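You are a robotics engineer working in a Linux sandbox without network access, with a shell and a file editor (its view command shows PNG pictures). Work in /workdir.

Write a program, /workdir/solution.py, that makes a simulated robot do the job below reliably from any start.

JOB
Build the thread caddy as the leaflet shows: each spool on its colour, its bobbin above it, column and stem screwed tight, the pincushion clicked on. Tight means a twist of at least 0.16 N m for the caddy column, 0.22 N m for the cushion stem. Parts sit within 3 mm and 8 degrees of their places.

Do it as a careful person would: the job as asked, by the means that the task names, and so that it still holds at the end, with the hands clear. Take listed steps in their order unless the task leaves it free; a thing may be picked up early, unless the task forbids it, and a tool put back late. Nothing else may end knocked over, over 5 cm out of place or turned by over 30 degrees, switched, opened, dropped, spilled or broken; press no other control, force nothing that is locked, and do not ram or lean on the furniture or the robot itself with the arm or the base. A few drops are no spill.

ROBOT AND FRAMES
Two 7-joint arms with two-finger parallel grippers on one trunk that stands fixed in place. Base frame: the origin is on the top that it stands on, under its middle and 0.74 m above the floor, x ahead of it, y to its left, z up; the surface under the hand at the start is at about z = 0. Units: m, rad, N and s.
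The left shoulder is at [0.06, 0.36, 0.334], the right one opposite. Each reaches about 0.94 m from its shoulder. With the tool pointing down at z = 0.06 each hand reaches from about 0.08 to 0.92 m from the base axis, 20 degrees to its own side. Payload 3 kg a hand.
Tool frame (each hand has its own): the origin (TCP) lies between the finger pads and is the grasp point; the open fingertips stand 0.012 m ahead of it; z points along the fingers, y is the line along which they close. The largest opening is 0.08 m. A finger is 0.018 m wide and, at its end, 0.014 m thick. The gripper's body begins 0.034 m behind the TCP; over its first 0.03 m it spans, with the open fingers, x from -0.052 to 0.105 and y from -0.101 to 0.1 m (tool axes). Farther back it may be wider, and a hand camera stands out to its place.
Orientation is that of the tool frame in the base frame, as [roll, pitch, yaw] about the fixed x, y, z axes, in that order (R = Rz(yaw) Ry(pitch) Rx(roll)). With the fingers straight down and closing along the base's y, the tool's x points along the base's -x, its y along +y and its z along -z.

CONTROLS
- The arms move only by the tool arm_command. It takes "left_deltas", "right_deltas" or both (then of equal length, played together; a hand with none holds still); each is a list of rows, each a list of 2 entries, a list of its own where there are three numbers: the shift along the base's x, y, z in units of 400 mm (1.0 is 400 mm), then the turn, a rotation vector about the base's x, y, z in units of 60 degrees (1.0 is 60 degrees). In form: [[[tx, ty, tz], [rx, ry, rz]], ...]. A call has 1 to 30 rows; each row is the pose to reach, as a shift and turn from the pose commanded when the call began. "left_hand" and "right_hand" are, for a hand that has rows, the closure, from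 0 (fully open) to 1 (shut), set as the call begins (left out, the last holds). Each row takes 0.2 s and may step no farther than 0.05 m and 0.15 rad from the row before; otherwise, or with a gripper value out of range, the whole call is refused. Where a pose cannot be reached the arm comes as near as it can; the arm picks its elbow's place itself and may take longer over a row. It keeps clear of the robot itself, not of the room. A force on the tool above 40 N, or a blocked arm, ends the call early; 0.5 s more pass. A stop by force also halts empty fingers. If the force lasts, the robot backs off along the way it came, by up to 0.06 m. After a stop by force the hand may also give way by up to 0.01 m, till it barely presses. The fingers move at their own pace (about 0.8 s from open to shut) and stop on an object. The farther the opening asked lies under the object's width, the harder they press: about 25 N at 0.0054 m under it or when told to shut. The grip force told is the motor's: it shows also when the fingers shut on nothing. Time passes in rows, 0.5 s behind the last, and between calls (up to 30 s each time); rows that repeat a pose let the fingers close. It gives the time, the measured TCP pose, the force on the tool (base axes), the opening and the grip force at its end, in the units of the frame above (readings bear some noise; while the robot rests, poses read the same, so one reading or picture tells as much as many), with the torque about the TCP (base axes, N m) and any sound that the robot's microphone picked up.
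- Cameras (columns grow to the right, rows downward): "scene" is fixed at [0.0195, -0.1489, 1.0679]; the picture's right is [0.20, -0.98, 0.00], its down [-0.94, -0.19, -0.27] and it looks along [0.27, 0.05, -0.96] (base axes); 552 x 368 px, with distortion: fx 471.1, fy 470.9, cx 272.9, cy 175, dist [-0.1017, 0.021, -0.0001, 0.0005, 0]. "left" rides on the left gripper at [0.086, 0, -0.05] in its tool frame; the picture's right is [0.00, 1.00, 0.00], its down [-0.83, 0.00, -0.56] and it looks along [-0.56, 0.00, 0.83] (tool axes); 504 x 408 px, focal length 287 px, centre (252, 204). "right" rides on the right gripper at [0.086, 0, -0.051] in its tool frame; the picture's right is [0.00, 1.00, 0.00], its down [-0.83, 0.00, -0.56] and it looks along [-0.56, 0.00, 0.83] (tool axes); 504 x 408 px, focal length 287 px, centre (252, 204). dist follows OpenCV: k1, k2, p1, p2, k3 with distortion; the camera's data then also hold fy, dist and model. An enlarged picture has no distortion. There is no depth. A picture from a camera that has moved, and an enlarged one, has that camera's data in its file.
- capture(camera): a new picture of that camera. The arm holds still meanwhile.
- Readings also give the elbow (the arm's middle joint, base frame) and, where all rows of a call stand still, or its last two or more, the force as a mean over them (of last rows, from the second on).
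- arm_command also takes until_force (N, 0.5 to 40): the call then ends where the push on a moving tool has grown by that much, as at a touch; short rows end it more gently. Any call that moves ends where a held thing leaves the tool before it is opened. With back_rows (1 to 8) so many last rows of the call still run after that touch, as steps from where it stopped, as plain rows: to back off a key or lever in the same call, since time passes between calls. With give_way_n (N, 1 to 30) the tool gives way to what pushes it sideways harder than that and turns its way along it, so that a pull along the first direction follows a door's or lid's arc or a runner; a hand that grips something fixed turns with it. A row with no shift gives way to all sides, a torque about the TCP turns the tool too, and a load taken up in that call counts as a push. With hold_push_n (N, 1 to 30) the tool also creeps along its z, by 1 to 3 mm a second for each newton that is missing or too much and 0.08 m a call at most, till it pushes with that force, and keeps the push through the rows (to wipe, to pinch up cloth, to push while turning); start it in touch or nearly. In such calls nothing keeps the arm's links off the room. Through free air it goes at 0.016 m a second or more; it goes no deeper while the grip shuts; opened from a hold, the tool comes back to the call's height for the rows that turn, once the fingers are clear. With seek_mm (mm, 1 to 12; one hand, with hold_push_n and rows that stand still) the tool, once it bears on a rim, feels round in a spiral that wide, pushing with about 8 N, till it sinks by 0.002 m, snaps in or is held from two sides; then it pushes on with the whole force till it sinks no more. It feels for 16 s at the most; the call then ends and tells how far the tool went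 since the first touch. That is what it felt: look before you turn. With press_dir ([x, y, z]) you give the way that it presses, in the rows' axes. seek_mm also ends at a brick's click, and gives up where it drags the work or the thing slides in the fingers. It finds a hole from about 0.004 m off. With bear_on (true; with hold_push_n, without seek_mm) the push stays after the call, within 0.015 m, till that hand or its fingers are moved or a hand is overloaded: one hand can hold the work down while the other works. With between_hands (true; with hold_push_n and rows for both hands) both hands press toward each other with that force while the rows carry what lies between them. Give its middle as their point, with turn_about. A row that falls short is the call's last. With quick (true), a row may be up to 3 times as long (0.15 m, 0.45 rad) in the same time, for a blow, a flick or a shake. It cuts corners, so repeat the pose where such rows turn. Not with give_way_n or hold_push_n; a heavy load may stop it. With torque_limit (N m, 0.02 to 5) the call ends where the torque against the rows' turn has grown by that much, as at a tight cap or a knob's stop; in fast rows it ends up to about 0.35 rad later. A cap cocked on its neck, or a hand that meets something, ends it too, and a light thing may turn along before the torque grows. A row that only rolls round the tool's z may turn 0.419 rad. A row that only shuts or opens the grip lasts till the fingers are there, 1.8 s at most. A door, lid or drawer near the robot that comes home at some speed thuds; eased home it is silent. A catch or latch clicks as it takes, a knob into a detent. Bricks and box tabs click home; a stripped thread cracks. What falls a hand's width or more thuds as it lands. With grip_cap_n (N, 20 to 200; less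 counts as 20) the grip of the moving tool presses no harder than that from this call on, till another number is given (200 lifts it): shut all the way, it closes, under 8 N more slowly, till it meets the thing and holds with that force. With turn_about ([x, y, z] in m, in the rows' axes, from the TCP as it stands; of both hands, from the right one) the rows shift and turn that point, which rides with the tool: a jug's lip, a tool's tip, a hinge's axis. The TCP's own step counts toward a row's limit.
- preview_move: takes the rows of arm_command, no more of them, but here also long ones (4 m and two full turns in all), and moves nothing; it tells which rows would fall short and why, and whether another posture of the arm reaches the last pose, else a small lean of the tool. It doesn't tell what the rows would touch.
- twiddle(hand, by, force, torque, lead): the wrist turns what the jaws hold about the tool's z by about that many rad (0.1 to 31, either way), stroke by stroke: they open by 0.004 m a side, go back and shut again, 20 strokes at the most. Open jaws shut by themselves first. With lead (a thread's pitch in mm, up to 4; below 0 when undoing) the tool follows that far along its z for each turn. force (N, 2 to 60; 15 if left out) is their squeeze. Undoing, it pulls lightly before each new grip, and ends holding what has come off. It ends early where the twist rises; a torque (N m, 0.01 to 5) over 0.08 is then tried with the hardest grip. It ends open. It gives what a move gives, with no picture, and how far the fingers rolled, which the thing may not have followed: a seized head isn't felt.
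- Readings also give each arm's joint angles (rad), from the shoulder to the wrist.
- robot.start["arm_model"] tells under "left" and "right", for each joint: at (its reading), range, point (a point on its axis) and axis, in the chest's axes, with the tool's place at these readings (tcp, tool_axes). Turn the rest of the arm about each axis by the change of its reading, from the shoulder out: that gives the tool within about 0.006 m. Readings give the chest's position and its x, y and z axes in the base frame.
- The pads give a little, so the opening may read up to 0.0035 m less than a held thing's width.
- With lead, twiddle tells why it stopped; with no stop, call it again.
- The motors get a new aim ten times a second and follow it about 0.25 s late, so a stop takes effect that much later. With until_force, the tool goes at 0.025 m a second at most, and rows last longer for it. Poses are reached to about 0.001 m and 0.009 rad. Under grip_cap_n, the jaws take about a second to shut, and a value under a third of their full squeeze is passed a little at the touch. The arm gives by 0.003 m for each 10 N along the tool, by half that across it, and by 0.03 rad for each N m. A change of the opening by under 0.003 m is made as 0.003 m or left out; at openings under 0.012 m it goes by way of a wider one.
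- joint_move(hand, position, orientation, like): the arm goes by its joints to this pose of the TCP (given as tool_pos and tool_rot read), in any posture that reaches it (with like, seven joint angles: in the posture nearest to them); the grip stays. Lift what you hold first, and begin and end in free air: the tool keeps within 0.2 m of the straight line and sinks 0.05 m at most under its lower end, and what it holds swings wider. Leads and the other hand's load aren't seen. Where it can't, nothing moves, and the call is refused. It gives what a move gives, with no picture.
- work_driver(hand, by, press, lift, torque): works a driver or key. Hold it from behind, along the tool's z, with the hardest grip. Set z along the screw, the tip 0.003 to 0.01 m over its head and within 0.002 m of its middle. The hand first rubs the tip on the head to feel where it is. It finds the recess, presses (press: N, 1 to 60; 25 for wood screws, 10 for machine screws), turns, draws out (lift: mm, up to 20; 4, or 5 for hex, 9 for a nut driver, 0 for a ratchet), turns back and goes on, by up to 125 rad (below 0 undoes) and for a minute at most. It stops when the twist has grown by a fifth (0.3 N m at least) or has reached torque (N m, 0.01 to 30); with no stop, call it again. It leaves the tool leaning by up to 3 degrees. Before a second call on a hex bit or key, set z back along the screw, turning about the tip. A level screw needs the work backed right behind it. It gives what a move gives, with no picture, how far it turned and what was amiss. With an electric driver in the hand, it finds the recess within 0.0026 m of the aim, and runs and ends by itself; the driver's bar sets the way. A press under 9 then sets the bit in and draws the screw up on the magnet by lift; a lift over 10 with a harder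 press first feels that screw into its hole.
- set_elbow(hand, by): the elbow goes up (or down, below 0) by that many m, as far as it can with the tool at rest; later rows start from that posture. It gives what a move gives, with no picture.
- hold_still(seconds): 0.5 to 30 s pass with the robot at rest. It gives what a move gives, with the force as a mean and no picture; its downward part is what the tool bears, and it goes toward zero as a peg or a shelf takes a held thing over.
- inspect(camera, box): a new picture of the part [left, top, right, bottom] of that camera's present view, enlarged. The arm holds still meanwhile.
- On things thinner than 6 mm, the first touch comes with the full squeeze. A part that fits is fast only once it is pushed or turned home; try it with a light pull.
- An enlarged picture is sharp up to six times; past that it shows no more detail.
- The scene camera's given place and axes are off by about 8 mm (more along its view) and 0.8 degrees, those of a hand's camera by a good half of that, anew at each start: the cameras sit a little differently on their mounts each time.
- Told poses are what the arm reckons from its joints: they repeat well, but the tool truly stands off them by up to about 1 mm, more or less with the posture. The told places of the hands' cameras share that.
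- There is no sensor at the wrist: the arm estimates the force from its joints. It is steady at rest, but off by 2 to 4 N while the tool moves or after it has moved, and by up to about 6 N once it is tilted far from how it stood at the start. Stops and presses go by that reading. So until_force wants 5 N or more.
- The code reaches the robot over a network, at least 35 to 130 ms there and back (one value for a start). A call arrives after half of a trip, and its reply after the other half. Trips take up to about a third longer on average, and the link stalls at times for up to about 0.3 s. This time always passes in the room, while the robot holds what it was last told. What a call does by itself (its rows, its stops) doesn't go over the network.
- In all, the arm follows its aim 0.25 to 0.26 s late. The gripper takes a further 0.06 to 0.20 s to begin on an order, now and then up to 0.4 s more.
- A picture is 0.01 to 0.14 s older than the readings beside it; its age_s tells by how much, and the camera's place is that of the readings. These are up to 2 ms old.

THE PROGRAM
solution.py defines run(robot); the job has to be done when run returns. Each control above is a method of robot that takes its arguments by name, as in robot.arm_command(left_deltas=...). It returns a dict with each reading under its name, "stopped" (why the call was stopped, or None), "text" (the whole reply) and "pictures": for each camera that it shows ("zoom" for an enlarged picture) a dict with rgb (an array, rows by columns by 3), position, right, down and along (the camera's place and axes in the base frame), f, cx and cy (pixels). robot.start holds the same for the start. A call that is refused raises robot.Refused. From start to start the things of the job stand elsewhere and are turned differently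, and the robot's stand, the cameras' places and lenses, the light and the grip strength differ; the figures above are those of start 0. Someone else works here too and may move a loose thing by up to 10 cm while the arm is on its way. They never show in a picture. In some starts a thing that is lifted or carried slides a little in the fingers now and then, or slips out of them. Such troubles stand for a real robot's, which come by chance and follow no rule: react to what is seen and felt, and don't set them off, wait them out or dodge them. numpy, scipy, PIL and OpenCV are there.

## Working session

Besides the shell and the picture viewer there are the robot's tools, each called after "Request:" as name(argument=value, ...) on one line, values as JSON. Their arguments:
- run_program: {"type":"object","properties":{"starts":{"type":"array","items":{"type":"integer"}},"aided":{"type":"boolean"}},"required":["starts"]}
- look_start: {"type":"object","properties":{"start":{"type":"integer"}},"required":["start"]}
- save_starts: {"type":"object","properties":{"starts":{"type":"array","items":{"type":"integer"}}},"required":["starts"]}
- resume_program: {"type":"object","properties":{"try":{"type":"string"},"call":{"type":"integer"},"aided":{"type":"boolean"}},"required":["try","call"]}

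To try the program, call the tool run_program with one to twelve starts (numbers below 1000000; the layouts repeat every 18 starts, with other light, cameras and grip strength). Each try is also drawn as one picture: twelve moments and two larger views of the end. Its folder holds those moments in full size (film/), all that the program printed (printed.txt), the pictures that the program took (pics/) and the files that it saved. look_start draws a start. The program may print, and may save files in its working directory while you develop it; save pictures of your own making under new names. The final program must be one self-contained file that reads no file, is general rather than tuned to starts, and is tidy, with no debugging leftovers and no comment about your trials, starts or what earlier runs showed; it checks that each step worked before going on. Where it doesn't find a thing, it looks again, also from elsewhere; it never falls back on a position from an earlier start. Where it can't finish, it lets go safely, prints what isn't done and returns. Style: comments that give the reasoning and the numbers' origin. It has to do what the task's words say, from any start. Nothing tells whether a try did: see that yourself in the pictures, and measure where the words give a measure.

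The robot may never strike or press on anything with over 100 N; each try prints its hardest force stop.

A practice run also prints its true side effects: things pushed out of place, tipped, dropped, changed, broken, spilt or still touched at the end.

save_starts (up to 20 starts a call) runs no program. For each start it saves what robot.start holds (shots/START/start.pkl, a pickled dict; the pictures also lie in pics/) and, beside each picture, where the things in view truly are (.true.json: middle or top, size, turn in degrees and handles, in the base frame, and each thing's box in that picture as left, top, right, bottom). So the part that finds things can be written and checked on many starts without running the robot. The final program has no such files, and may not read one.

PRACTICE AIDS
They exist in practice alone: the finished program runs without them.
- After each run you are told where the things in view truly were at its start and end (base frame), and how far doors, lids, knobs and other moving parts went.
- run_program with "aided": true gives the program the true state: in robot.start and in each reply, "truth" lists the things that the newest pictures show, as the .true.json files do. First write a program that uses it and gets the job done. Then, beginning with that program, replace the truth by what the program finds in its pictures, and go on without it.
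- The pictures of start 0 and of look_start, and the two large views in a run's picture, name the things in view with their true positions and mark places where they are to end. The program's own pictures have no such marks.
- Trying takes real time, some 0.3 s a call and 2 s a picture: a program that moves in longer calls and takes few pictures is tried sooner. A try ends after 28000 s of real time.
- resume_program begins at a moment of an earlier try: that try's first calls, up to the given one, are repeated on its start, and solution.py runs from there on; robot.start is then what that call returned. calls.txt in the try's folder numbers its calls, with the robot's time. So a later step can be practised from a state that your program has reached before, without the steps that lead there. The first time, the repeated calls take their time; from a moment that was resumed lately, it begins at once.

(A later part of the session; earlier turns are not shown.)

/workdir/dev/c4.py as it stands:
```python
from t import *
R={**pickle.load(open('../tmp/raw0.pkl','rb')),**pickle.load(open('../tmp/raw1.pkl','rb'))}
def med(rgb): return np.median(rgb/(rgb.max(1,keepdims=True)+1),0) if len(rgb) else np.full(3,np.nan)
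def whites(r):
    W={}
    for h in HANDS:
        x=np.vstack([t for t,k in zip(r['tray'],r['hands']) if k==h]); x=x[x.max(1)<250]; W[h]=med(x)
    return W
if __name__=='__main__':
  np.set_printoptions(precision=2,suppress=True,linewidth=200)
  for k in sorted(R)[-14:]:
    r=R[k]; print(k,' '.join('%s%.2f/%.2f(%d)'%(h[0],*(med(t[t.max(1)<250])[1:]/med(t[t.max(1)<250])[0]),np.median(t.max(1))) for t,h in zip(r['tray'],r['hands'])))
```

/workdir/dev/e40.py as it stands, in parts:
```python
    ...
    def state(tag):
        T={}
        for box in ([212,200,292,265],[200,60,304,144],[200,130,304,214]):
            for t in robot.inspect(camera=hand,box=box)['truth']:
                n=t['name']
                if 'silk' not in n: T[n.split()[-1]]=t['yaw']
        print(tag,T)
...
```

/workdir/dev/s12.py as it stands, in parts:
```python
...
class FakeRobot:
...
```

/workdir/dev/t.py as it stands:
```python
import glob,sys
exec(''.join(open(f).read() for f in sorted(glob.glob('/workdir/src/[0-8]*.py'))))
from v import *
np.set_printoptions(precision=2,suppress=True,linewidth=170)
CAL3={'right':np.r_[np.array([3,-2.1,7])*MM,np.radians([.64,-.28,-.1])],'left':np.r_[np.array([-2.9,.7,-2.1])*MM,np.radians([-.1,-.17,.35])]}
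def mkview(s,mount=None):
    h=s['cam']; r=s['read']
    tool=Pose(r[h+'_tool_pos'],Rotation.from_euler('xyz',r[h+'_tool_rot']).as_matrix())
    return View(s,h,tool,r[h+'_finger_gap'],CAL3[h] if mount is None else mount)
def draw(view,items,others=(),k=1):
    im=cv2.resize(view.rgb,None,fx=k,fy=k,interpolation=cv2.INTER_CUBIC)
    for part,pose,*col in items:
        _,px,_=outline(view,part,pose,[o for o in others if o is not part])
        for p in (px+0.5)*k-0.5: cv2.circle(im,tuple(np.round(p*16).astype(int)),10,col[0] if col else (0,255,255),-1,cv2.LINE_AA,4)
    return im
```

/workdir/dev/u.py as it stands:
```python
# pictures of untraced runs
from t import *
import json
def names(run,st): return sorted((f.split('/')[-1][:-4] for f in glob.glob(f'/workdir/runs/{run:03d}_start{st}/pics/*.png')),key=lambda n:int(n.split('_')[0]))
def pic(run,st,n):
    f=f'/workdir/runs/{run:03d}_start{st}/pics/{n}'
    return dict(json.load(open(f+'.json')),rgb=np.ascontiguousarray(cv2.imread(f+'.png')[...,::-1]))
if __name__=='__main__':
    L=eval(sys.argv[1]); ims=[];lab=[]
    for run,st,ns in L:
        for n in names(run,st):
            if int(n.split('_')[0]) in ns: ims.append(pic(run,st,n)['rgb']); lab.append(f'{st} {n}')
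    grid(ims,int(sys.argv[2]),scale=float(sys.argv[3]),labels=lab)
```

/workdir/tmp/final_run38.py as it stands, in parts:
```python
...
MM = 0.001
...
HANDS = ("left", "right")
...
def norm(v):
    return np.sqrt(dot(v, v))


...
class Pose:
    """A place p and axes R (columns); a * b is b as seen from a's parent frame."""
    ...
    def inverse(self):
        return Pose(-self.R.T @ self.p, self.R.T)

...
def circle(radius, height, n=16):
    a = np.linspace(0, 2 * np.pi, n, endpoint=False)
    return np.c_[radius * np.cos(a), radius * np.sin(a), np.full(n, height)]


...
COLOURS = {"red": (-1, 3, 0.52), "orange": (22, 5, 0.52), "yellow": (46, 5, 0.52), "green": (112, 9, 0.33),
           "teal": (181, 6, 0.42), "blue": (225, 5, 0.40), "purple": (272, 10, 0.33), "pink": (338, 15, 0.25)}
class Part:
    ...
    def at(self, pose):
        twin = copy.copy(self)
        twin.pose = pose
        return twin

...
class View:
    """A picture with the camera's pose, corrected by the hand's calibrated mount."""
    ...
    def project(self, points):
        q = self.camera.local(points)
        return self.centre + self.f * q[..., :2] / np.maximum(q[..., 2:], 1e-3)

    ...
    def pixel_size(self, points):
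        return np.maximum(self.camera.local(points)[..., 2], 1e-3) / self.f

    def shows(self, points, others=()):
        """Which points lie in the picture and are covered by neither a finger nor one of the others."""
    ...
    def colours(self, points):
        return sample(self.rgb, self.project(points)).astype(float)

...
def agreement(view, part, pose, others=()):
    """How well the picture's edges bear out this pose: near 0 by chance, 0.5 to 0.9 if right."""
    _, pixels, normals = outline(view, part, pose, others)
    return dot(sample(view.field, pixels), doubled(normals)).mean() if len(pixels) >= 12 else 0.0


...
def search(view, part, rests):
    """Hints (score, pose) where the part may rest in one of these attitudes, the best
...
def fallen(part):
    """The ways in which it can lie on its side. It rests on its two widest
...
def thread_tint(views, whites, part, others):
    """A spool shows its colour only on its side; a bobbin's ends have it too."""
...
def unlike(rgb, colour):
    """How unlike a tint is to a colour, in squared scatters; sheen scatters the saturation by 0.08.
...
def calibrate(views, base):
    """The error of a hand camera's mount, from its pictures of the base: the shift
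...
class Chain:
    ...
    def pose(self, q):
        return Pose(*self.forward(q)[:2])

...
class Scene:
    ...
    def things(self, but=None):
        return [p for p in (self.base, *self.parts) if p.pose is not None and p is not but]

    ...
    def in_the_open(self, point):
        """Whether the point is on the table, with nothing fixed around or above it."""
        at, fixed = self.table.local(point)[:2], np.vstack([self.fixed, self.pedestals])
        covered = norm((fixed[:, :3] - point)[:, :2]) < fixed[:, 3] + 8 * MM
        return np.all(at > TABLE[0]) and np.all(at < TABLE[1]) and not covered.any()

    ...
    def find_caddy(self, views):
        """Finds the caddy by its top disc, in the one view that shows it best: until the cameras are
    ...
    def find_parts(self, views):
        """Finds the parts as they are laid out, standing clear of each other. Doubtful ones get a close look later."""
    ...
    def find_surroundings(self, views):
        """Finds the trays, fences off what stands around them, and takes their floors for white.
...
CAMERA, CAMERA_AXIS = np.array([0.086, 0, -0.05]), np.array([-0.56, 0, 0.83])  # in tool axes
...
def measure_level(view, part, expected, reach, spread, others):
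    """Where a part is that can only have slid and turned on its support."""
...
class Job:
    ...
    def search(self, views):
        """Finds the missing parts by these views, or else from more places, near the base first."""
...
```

View /workdir/tmp/a.png

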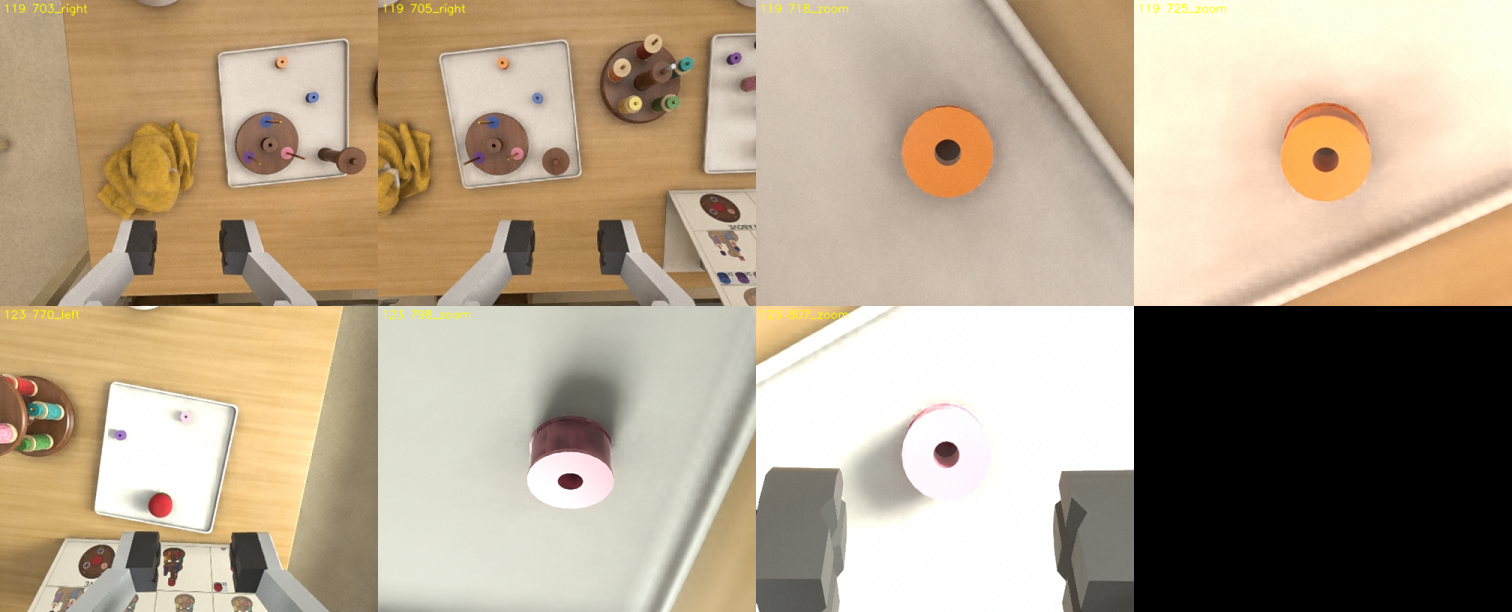

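```bash
cd /workdir/dev; grep -n "class FakeRobot" -A8 s12.py; cat > u1.py <<'E'
from u import *
from s12 import FakeRobot
import os
CAM=Pose(CAMERA,Rotation.from_matrix(np.c_[[0,1,0],[-.83,0,-.56],[-.56,0,.83]]).as_matrix())
def uview(run,st,n,hand,mount=np.zeros(6),gap=.08):
    p=pic(run,st,n); cam=Pose(p['position'],Rotation.from_matrix(np.c_[p['right'],p['down'],p['along']]).as_matrix())
    return View(p,hand,cam*CAM.inverse(),gap,mount)
def usurvey(run,st):
    N=[n for n in names(run,st) if not n.startswith('000')]
    sc=Scene(FakeRobot(st%18).start); V=[uview(run,st,n,n.split('_')[1]) for n in N[:8]]
    sc.find_caddy(V); W={h:[v for v in V if v.hand==h] for h in HANDS}; M={}
    for h in HANDS: M[h],sc.base.pose=calibrate(W[h],sc.base)
    sc.find_surroundings(V)
    for h,ns in (('right',N[8:12]),('left',N[12:16])):
        W[h]+=[uview(run,st,n,h,M[h]) for n in ns]; M[h],sc.base.pose=calibrate(W[h],sc.base)
    sc.find_parts(V); return sc,V,M
if __name__=='__main__':
  for st,name,hand,ns in ((119,'orange bobbin','right',(643,685,718,725)),(123,'pink bobbin','left',(726,767,798,807))):
    sc,V,M=usurvey(41,st); part=next(p for p in sc.parts if p.name==name); print(st,sc.whites,'survey tint',part.tint,unlike(part.tint,part.colour)**.5)
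    for n in ns:
      for hand in HANDS:
        v=uview(41,st,f'{n}_zoom',hand,M[hand],.03); p=part.at(measure_level(v,part,part.pose,.01,.5*MM,[])); t=thread_tint([v],sc.whites,p,[])
        print('  ',n,hand,'off %.1f agree %.2f'%(norm(p.pose.p-part.pose.p)*1000,agreement(v,part,p.pose)),t,{c:round(unlike(t,c)**.5,1) for c in COLOURS if unlike(t,c)<49},v.colours(p.pose(circle(.0067,.0117,1))))
E
OMP_NUM_THREADS=1 timeout 400 python3 u1.py; python3 u.py "[(41,116,[78,88,108,109,113,120,155,157,129,131,135,164])]" 4 .75
```

```text
3:class FakeRobot:
4-    def __init__(s,st): s.start=pickle.load(open(f'/workdir/shots/{st%18}/start.pkl','rb'))
5-def world(st):
6-    rb=FakeRobot(st); rd=dict(rb.start)
7-    sc=Scene(rb.start); arms=[Arm(rb,h,rd,sc) for h in HANDS]; arms[0].other,arms[1].other=arms[1],arms[0]
8-    for h in HANDS: rd[h+'_joint angles']=PARKED
9-    st_files=sorted(glob.glob(f'/workdir/runs/*_start{st}/state.pkl'))
10-    if st_files and not os.path.exists(f'../tmp/scene{st}.pkl'):
11-        D=pickle.load(open(st_files[-1],'rb')); d=([D['parts'][p.name][:2] if p.name in D['parts'] else None for p in (sc.base,*sc.parts)],D['trays'])
119 {'left': array([1.  , 0.71, 0.57]), 'right': array([0.99, 0.92, 0.84])} survey tint [1.   0.74 0.51] 1.851042810353124
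   643 left off 0.3 agree 0.86 [0.99 0.99 0.69] {'yellow': np.float64(3.7), 'green': np.float64(5.9), 'pink': np.float64(5.4)} [[254. 183. 110.]]
   643 right off 5.5 agree 0.86 [1.   0.76 0.46] {'orange': np.float64(2.5), 'yellow': np.float64(2.5), 'pink': np.float64(4.6)} [[255. 183. 110.]]
   685 left off 0.5 agree 0.92 [1.   0.89 0.48] {'orange': np.float64(5.4), 'yellow': np.float64(0.8), 'pink': np.float64(5.5)} [[255. 164.  72.]]
   685 right off 6.1 agree 0.92 [1.   0.69 0.32] {'orange': np.float64(2.3), 'yellow': np.float64(2.8), 'pink': np.float64(5.5)} [[255. 164.  72.]]
   718 left off 5.6 agree 0.94 [1.   0.84 0.5 ] {'orange': np.float64(4.1), 'yellow': np.float64(1.3), 'pink': np.float64(4.9)} [[235. 140.  68.]]
   718 right off 0.2 agree 0.94 [1.   0.65 0.34] {'orange': np.float64(1.4), 'yellow': np.float64(3.6), 'pink': np.float64(5.2)} [[235. 140.  68.]]
   725 left off 0.4 agree 0.91 [1.   0.99 0.59] {'yellow': np.float64(2.9), 'green': np.float64(6.0), 'pink': np.float64(5.7)} [[254. 179.  82.]]
   725 right off 5.5 agree 0.90 [1.   0.76 0.4 ] {'orange': np.float64(2.9), 'yellow': np.float64(1.9), 'pink': np.float64(5.1)} [[255. 179.  82.]]
123 {'left': array([0.99, 0.97, 0.91]), 'right': array([0.99, 0.99, 0.94])} survey tint [0.68 0.99 0.67] 7.0Traceback (most recent call last):
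  File "/workdir/dev/u1.py", line 22, in <module>
    v=uview(41,st,f'{n}_zoom',hand,M[hand],.03); p=part.at(measure_level(v,part,part.pose,.01,.5*MM,[])); t=thread_tint([v],sc.whites,p,[])
                                                           ~~~~~~~~~~~~~^^^^^^^^^^^^^^^^^^^^^^^^^^^^^^^
  File "<string>", line 1637, in measure_level
AttributeError: 'NoneType' object has no attribute 'lies'
```

View /workdir/tmp/a.png

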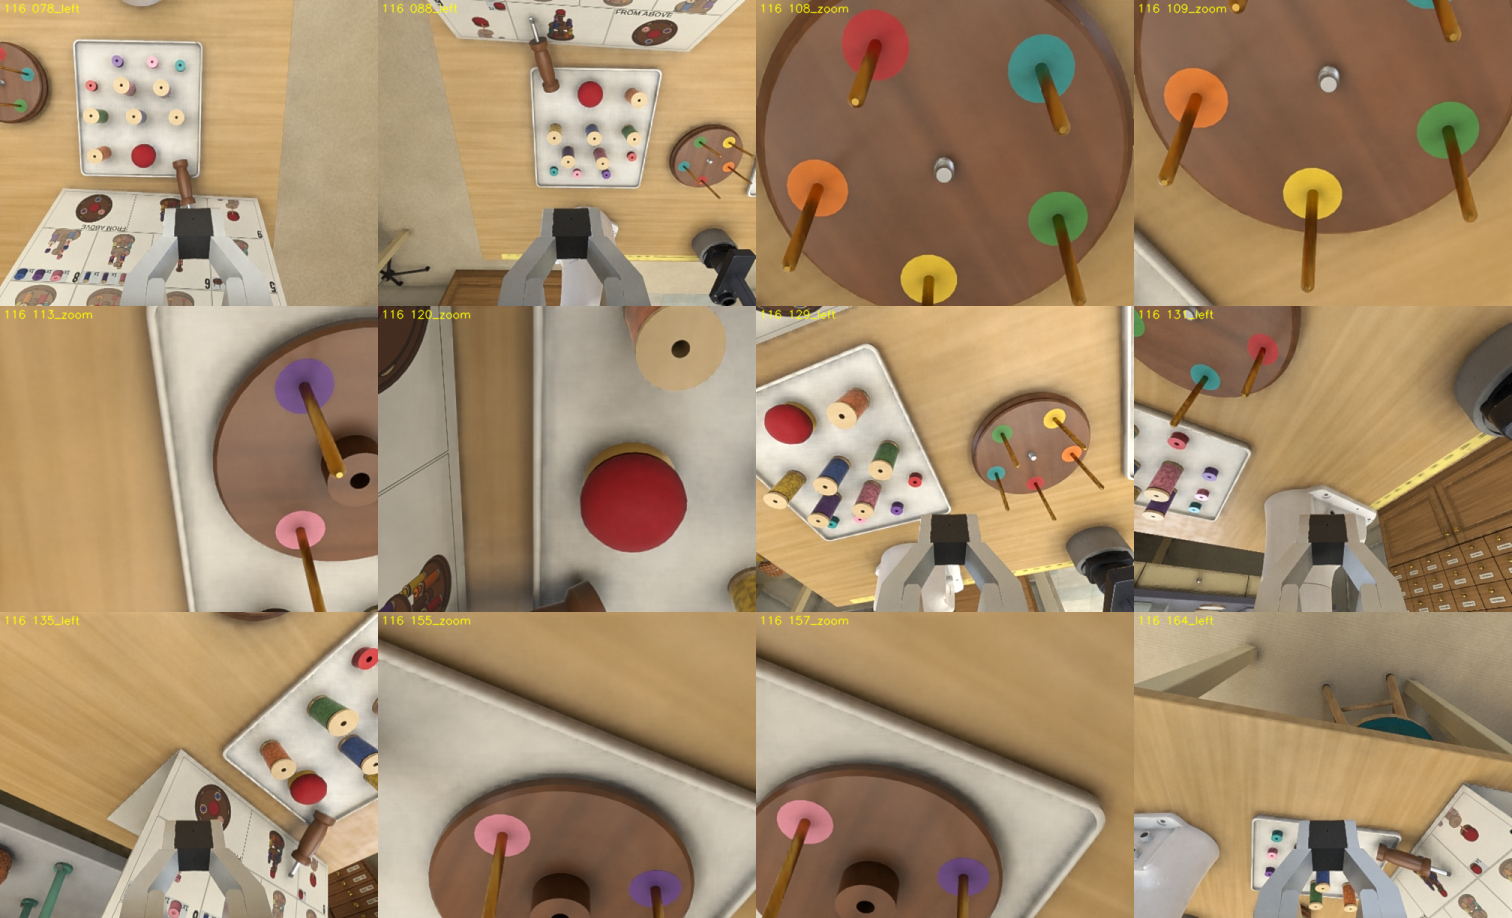

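```bash
cd /workdir/dev
cat > u2.py <<'E'
from u1 import *
sc,V,M=usurvey(41,123); part=next(p for p in sc.parts if p.name=='pink bobbin'); part.pose=Pose((.327,.44,.004))
for n in [n for n in names(41,123) if 'zoom' in n and int(n[:3])>560]:
    R=[]
    for hand in HANDS:
        v=uview(41,123,n,hand,M[hand],.03)
        if norm(v.project(part.pose.p)-v.size/2)>90: continue
        p=part.at(measure_level(v,part,part.pose,.01,.5*MM,[])); t=thread_tint([v],sc.whites,p,[])
        R.append((norm(p.pose.p-part.pose.p)*1000,hand,'agree %.2f'%agreement(v,part,p.pose),t,'sigma %.1f'%unlike(t,'pink')**.5,v.colours(p.pose(circle(.0067,.0117,1)))))
    if R: print(n,*min(R,key=lambda r:r[0]))
E
OMP_NUM_THREADS=1 timeout 200 python3 u2.py &
cat > u3.py <<'E'
from u1 import *
sc,V,M=usurvey(41,116); col=sc.parts[0]; col.pose=None
pickle.dump((M,{p.name:(p.pose.p,p.pose.R) for p in sc.things()},[(t.pose.p,t.pose.R) for t in sc.trays],sc.fixed),open('../tmp/s116.pkl','wb'))
for n in [n for n in names(41,116) if 'zoom' not in n and 70<int(n[:3])<190]:
    h=n.split('_')[1]; v=uview(41,116,n,h,M[h],0); true=np.array([.486,.441,.043])
    H=[(s,p) for s,p in search(v,col,fallen(col))]
    print(n,v.shows(true[None])[0],[(i,round(float(s),2),sc.in_the_open(p(col.middle))) for i,(s,p) in enumerate(H) if norm(v.project(p(col.middle))-v.project(true))*v.pixel_size(true)<.025],[round(float(s),2) for s,p in H[:4]])
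E
OMP_NUM_THREADS=1 timeout 200 python3 u3.py; wait; cat f8.py f9.py c7.py
```

```text
646_zoom 0.3201007684886542 left agree 0.56 [0.92 0.87 1.  ] sigma 5.3 [[254. 234. 250.]]
679_zoom 0.574316682522454 right agree 0.76 [0.99 0.88 0.95] sigma 2.1 [[254. 243. 245.]]
687_zoom 0.2197895008600511 left agree 0.63 [0.91 0.92 1.  ] sigma 7.0 [[253. 247. 254.]]
719_zoom 0.7239661792062023 right agree 0.76 [0.99 0.88 0.95] sigma 2.1 [[241. 231. 233.]]
726_zoom 0.4454362107439625 left agree 0.59 [0.91 0.88 1.  ] sigma 5.8 [[254. 238. 253.]]
759_zoom 0.7194089319793633 right agree 0.76 [0.99 0.88 0.95] sigma 2.2 [[252. 242. 244.]]
767_zoom 0.427037596813512 left agree 0.70 [0.91 0.87 1.  ] sigma 5.8 [[255. 240. 255.]]
798_zoom 0.6150427516030286 right agree 0.76 [0.99 0.92 0.99] sigma 3.4 [[255. 255. 255.]]
807_zoom 0.5145968147378487 left agree 0.62 [0.91 0.91 1.  ] sigma 7.0 [[255. 245. 255.]]
078_left True [] [0.43, 0.38, 0.37, 0.37]
080_left True [(22, 0.35, False)] [0.45, 0.45, 0.45, 0.43]
084_left False [] [0.43, 0.42, 0.41, 0.41]
088_left True [(51, 0.27, False)] [0.38, 0.37, 0.37, 0.37]
095_right False [] [0.45, 0.44, 0.43, 0.43]
097_right False [] [0.48, 0.45, 0.43, 0.43]
101_right True [(50, 0.31, False), (54, 0.3, True)] [0.43, 0.4, 0.4, 0.4]
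104_right False [] [0.46, 0.46, 0.44, 0.42]
129_left False [] [0.41, 0.38, 0.36, 0.35]
131_left False [] [0.39, 0.26, 0.25, 0.24]
135_left True [] [0.4, 0.39, 0.38, 0.35]
142_right False [] [0.41, 0.39, 0.39, 0.38]
145_right False [] [0.3, 0.29, 0.27, 0.26]
149_right False [] [0.41, 0.37, 0.34, 0.32]
152_right False [] [0.42, 0.4, 0.37, 0.36]
164_left True [] [0.36, 0.36, 0.33, 0.33]
166_left False [(22, 0.26, False), (30, 0.24, False)] [0.46, 0.41, 0.39, 0.34]
168_left True [(1, 0.39, False)] [0.39, 0.39, 0.36, 0.35]
176_right False [] [0.22, 0.22, 0.22, 0.22]
179_right False [] [0.39, 0.37, 0.37, 0.37]
183_right False [] [0.39, 0.39, 0.33, 0.31]
# replays the survey of earlier runs with the present finder
from c1 import *
for run,st in [k for k in RUNS if k[0]!=21 and (len(sys.argv)<3 or k[0]==int(sys.argv[2]))][int(sys.argv[1])::2]:
    D=pickle.load(open(f'../runs/{run:03d}_start{st}/state.pkl','rb'))
    if (run,st)==(36,81): P=D['parts']; P['orange bobbin'],P['red bobbin'],P['pink bobbin']=P['red bobbin'],P['pink bobbin'],(np.array([.236,.297,.004]),np.eye(3),False)
    S=[load1(run,st,i) for i in range(8)]; sc=Scene(FakeRobot(st).start)
    V=[mkview(s,np.zeros(6)) for s in S]; t=time.process_time(); sc.find_caddy(V); e0=norm(sc.base.pose.R-D['parts']['base'][1]).max()
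    for v in V: v.set_mount(D['mounts'][HANDS.index(v.hand)])
    sc.base.pose=Pose(*D['parts']['base'][:2]); sc.find_surroundings(V); sc.find_parts(V)
    print(st,'yaw %.2f %.2f'%(e0,norm(sc.tier.pose.R-D['parts']['tier'][1]).max()),len(sc.trays),[p.name for p in sc.parts if p.pose is None],'%.1f'%max(norm(p.pose.p-D['parts'][p.name][0])*1000 for p in sc.things()),'%.1f'%max(unlike(p.tint,p.colour) for p in sc.things() if p.colour),'%.0fs'%(time.process_time()-t),end=' | ',flush=True)
# survey replay with harsher cameras
from c1 import *
for run,st in [k for k in RUNS if k[0]>21][int(sys.argv[1])::2]:
    rng=np.random.default_rng(run*100+st); D=pickle.load(open(f'../runs/{run:03d}_start{st}/state.pkl','rb'))
    if (run,st)==(36,81): P=D['parts']; P['orange bobbin'],P['red bobbin'],P['pink bobbin']=P['red bobbin'],P['pink bobbin'],(np.array([.236,.297,.004]),np.eye(3),False)
    S=[load1(run,st,i) for i in range(8)]; sc=Scene(FakeRobot(st).start); g=rng.choice([.7,1.1,1.15]); cast={h:g*rng.uniform(.95,1.05,3) for h in HANDS}
    for s in S: s['rgb']=np.clip(cv2.GaussianBlur(s['rgb']*cast[s['cam']],(0,0),.6)+rng.normal(0,2,s['rgb'].shape),0,255).astype(np.uint8)
    V=[mkview(s,np.zeros(6)) for s in S]; sc.find_caddy(V); e0=norm(sc.base.pose.R-D['parts']['base'][1]).max()
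    for v in V: v.set_mount(D['mounts'][HANDS.index(v.hand)])
    sc.base.pose=Pose(*D['parts']['base'][:2]); sc.find_surroundings(V); sc.find_parts(V)
    bad=[p.name for p in sc.things() if norm(p.pose.p-D['parts'][p.name][0])>.004]
    print(st,g,'YAW'*int(e0>.05),'TRAYS'*(len(sc.trays)<2),*[p.name for p in sc.parts if p.pose is None],('WRONG',bad) if bad else '',end='| ',flush=True)
# own-colour misfit in every recorded close look (also lying parts)
from c1 import *
from show import parts_of,view_of
import re
import t; t.TINTS=t.COLOURS
from c4 import R,whites
out=[]
for d in [d for r in ('017','022','023','024','027','029','031','033','035','036') for d in sorted(glob.glob(f'../runs/{r}_start*'))][int(sys.argv[1])::2]:
    run,st=int(d.split('/')[-1][:3]),int(d.split('start')[1]); W=whites(next(r for k,r in R.items() if k[1]==st)); L=open(d+'/log.txt').read().split('\n')
    for i,l in enumerate(L):
        if (m:=re.match(r'  LOCATE \S+ (\w+ (spool|bobbin))',l)):
            n=int(re.search(r'shot (\d+)',L[i-1]).group(1)); s=load1(run,st,n); v=view_of(s); qs=parts_of(s)
            part=next(p for p in qs if p.name==m.group(1)); others=[p for p in qs if p is not part and norm(p.pose.p-part.pose.p)<.15]
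            part.pose=Pose(np.array(re.search(r'\[(.*?)\|',l).group(1).split(),float)*MM,part.pose.R)
            out.append((round(float(np.sqrt(unlike(thread_tint([v],W,part,others),part.colour))),1),run,st,n,part.name,bool(part.pose.lies)))
print(len(out),sorted(out)[::-1][:9]); print('lying',sorted(o for o in out if o[-1])[::-1][:3])
```

```bash
cd /workdir/dev; cat > u4.py <<'E'
# caches the surveys of untraced runs as state.pkl
from u1 import *
K=[(int(r),int(d.split('start')[1])) for r in sys.argv[2:] for d in sorted(glob.glob(f'../runs/{r}_start*'))]
for run,st in K[int(sys.argv[1])::2]:
    sc,V,M=usurvey(run,st)
    pickle.dump(dict(mounts=[M[h] for h in HANDS],parts={p.name:(p.pose.p,p.pose.R,p.fitted) for p in sc.things()},trays=[(t.pose.p,t.pose.R) for t in sc.trays],fixed=sc.fixed),open(f'../tmp/state{st}.pkl','wb'))
    print(st,[p.name for p in sc.parts if p.pose is None],sc.whites,flush=True)
E
export OMP_NUM_THREADS=1; timeout 550 python3 u4.py 0 038 041 & timeout 550 python3 u4.py 1 038 041; wait
```

```text
100 [] {'left': array([1.  , 0.96, 0.9 ]), 'right': array([0.99, 0.93, 0.86])}
101 [] {'left': array([0.99, 0.93, 0.89]), 'right': array([0.99, 0.96, 0.95])}
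102 [] {'left': array([0.99, 0.97, 0.91]), 'right': array([1.  , 0.91, 0.81])}
103 [] {'left': array([1.  , 0.91, 0.86]), 'right': array([0.99, 0.96, 0.93])}
104 [] {'left': array([1.  , 0.96, 0.88]), 'right': array([1.  , 0.96, 0.88])}
105 [] {'left': array([1.  , 0.92, 0.83]), 'right': array([1.  , 0.89, 0.8 ])}
106 [] {'left': array([0.99, 0.91, 0.82]), 'right': array([0.99, 0.93, 0.84])}
107 [] {'left': array([0.99, 0.94, 0.88]), 'right': array([0.99, 0.95, 0.92])}
108 [] {'left': array([0.99, 0.97, 0.91]), 'right': array([0.99, 0.93, 0.86])}
109 [] {'left': array([1.  , 0.92, 0.87]), 'right': array([1.  , 0.95, 0.9 ])}
110 [] {'left': array([1.  , 0.94, 0.91]), 'right': array([0.98, 0.97, 0.99])}
111 [] {'left': array([0.99, 0.95, 0.87]), 'right': array([0.99, 0.99, 0.92])}
112 [] {'left': array([0.97, 0.99, 0.97]), 'right': array([0.99, 0.92, 0.85])}
113 [] {'left': array([0.99, 0.91, 0.83]), 'right': array([0.99, 0.94, 0.88])}
114 [] {'left': array([0.98, 0.99, 0.96]), 'right': array([1.  , 0.93, 0.86])}
115 ['pink bobbin'] {'left': array([1.  , 0.95, 0.9 ]), 'right': array([0.99, 0.95, 0.91])}
116 [] {'left': array([1.  , 0.96, 0.89]), 'right': array([0.99, 0.94, 0.86])}
117 [] {'left': array([0.99, 0.91, 0.81]), 'right': array([0.99, 0.89, 0.76])}
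118 [] {'left': array([0.99, 0.95, 0.89]), 'right': array([0.99, 0.95, 0.92])}
119 [] {'left': array([1.  , 0.71, 0.57]), 'right': array([0.99, 0.92, 0.84])}
121 [] {'left': array([0.97, 0.99, 0.96]), 'right': array([1.  , 0.96, 0.9 ])}
120 [] {'left': array([1.  , 0.97, 0.91]), 'right': array([1.  , 0.95, 0.88])}
123 ['pink bobbin'] {'left': array([0.99, 0.97, 0.91]), 'right': array([0.99, 0.99, 0.94])}
122 [] {'left': array([1.  , 0.94, 0.87]), 'right': array([0.99, 0.96, 0.9 ])}
```

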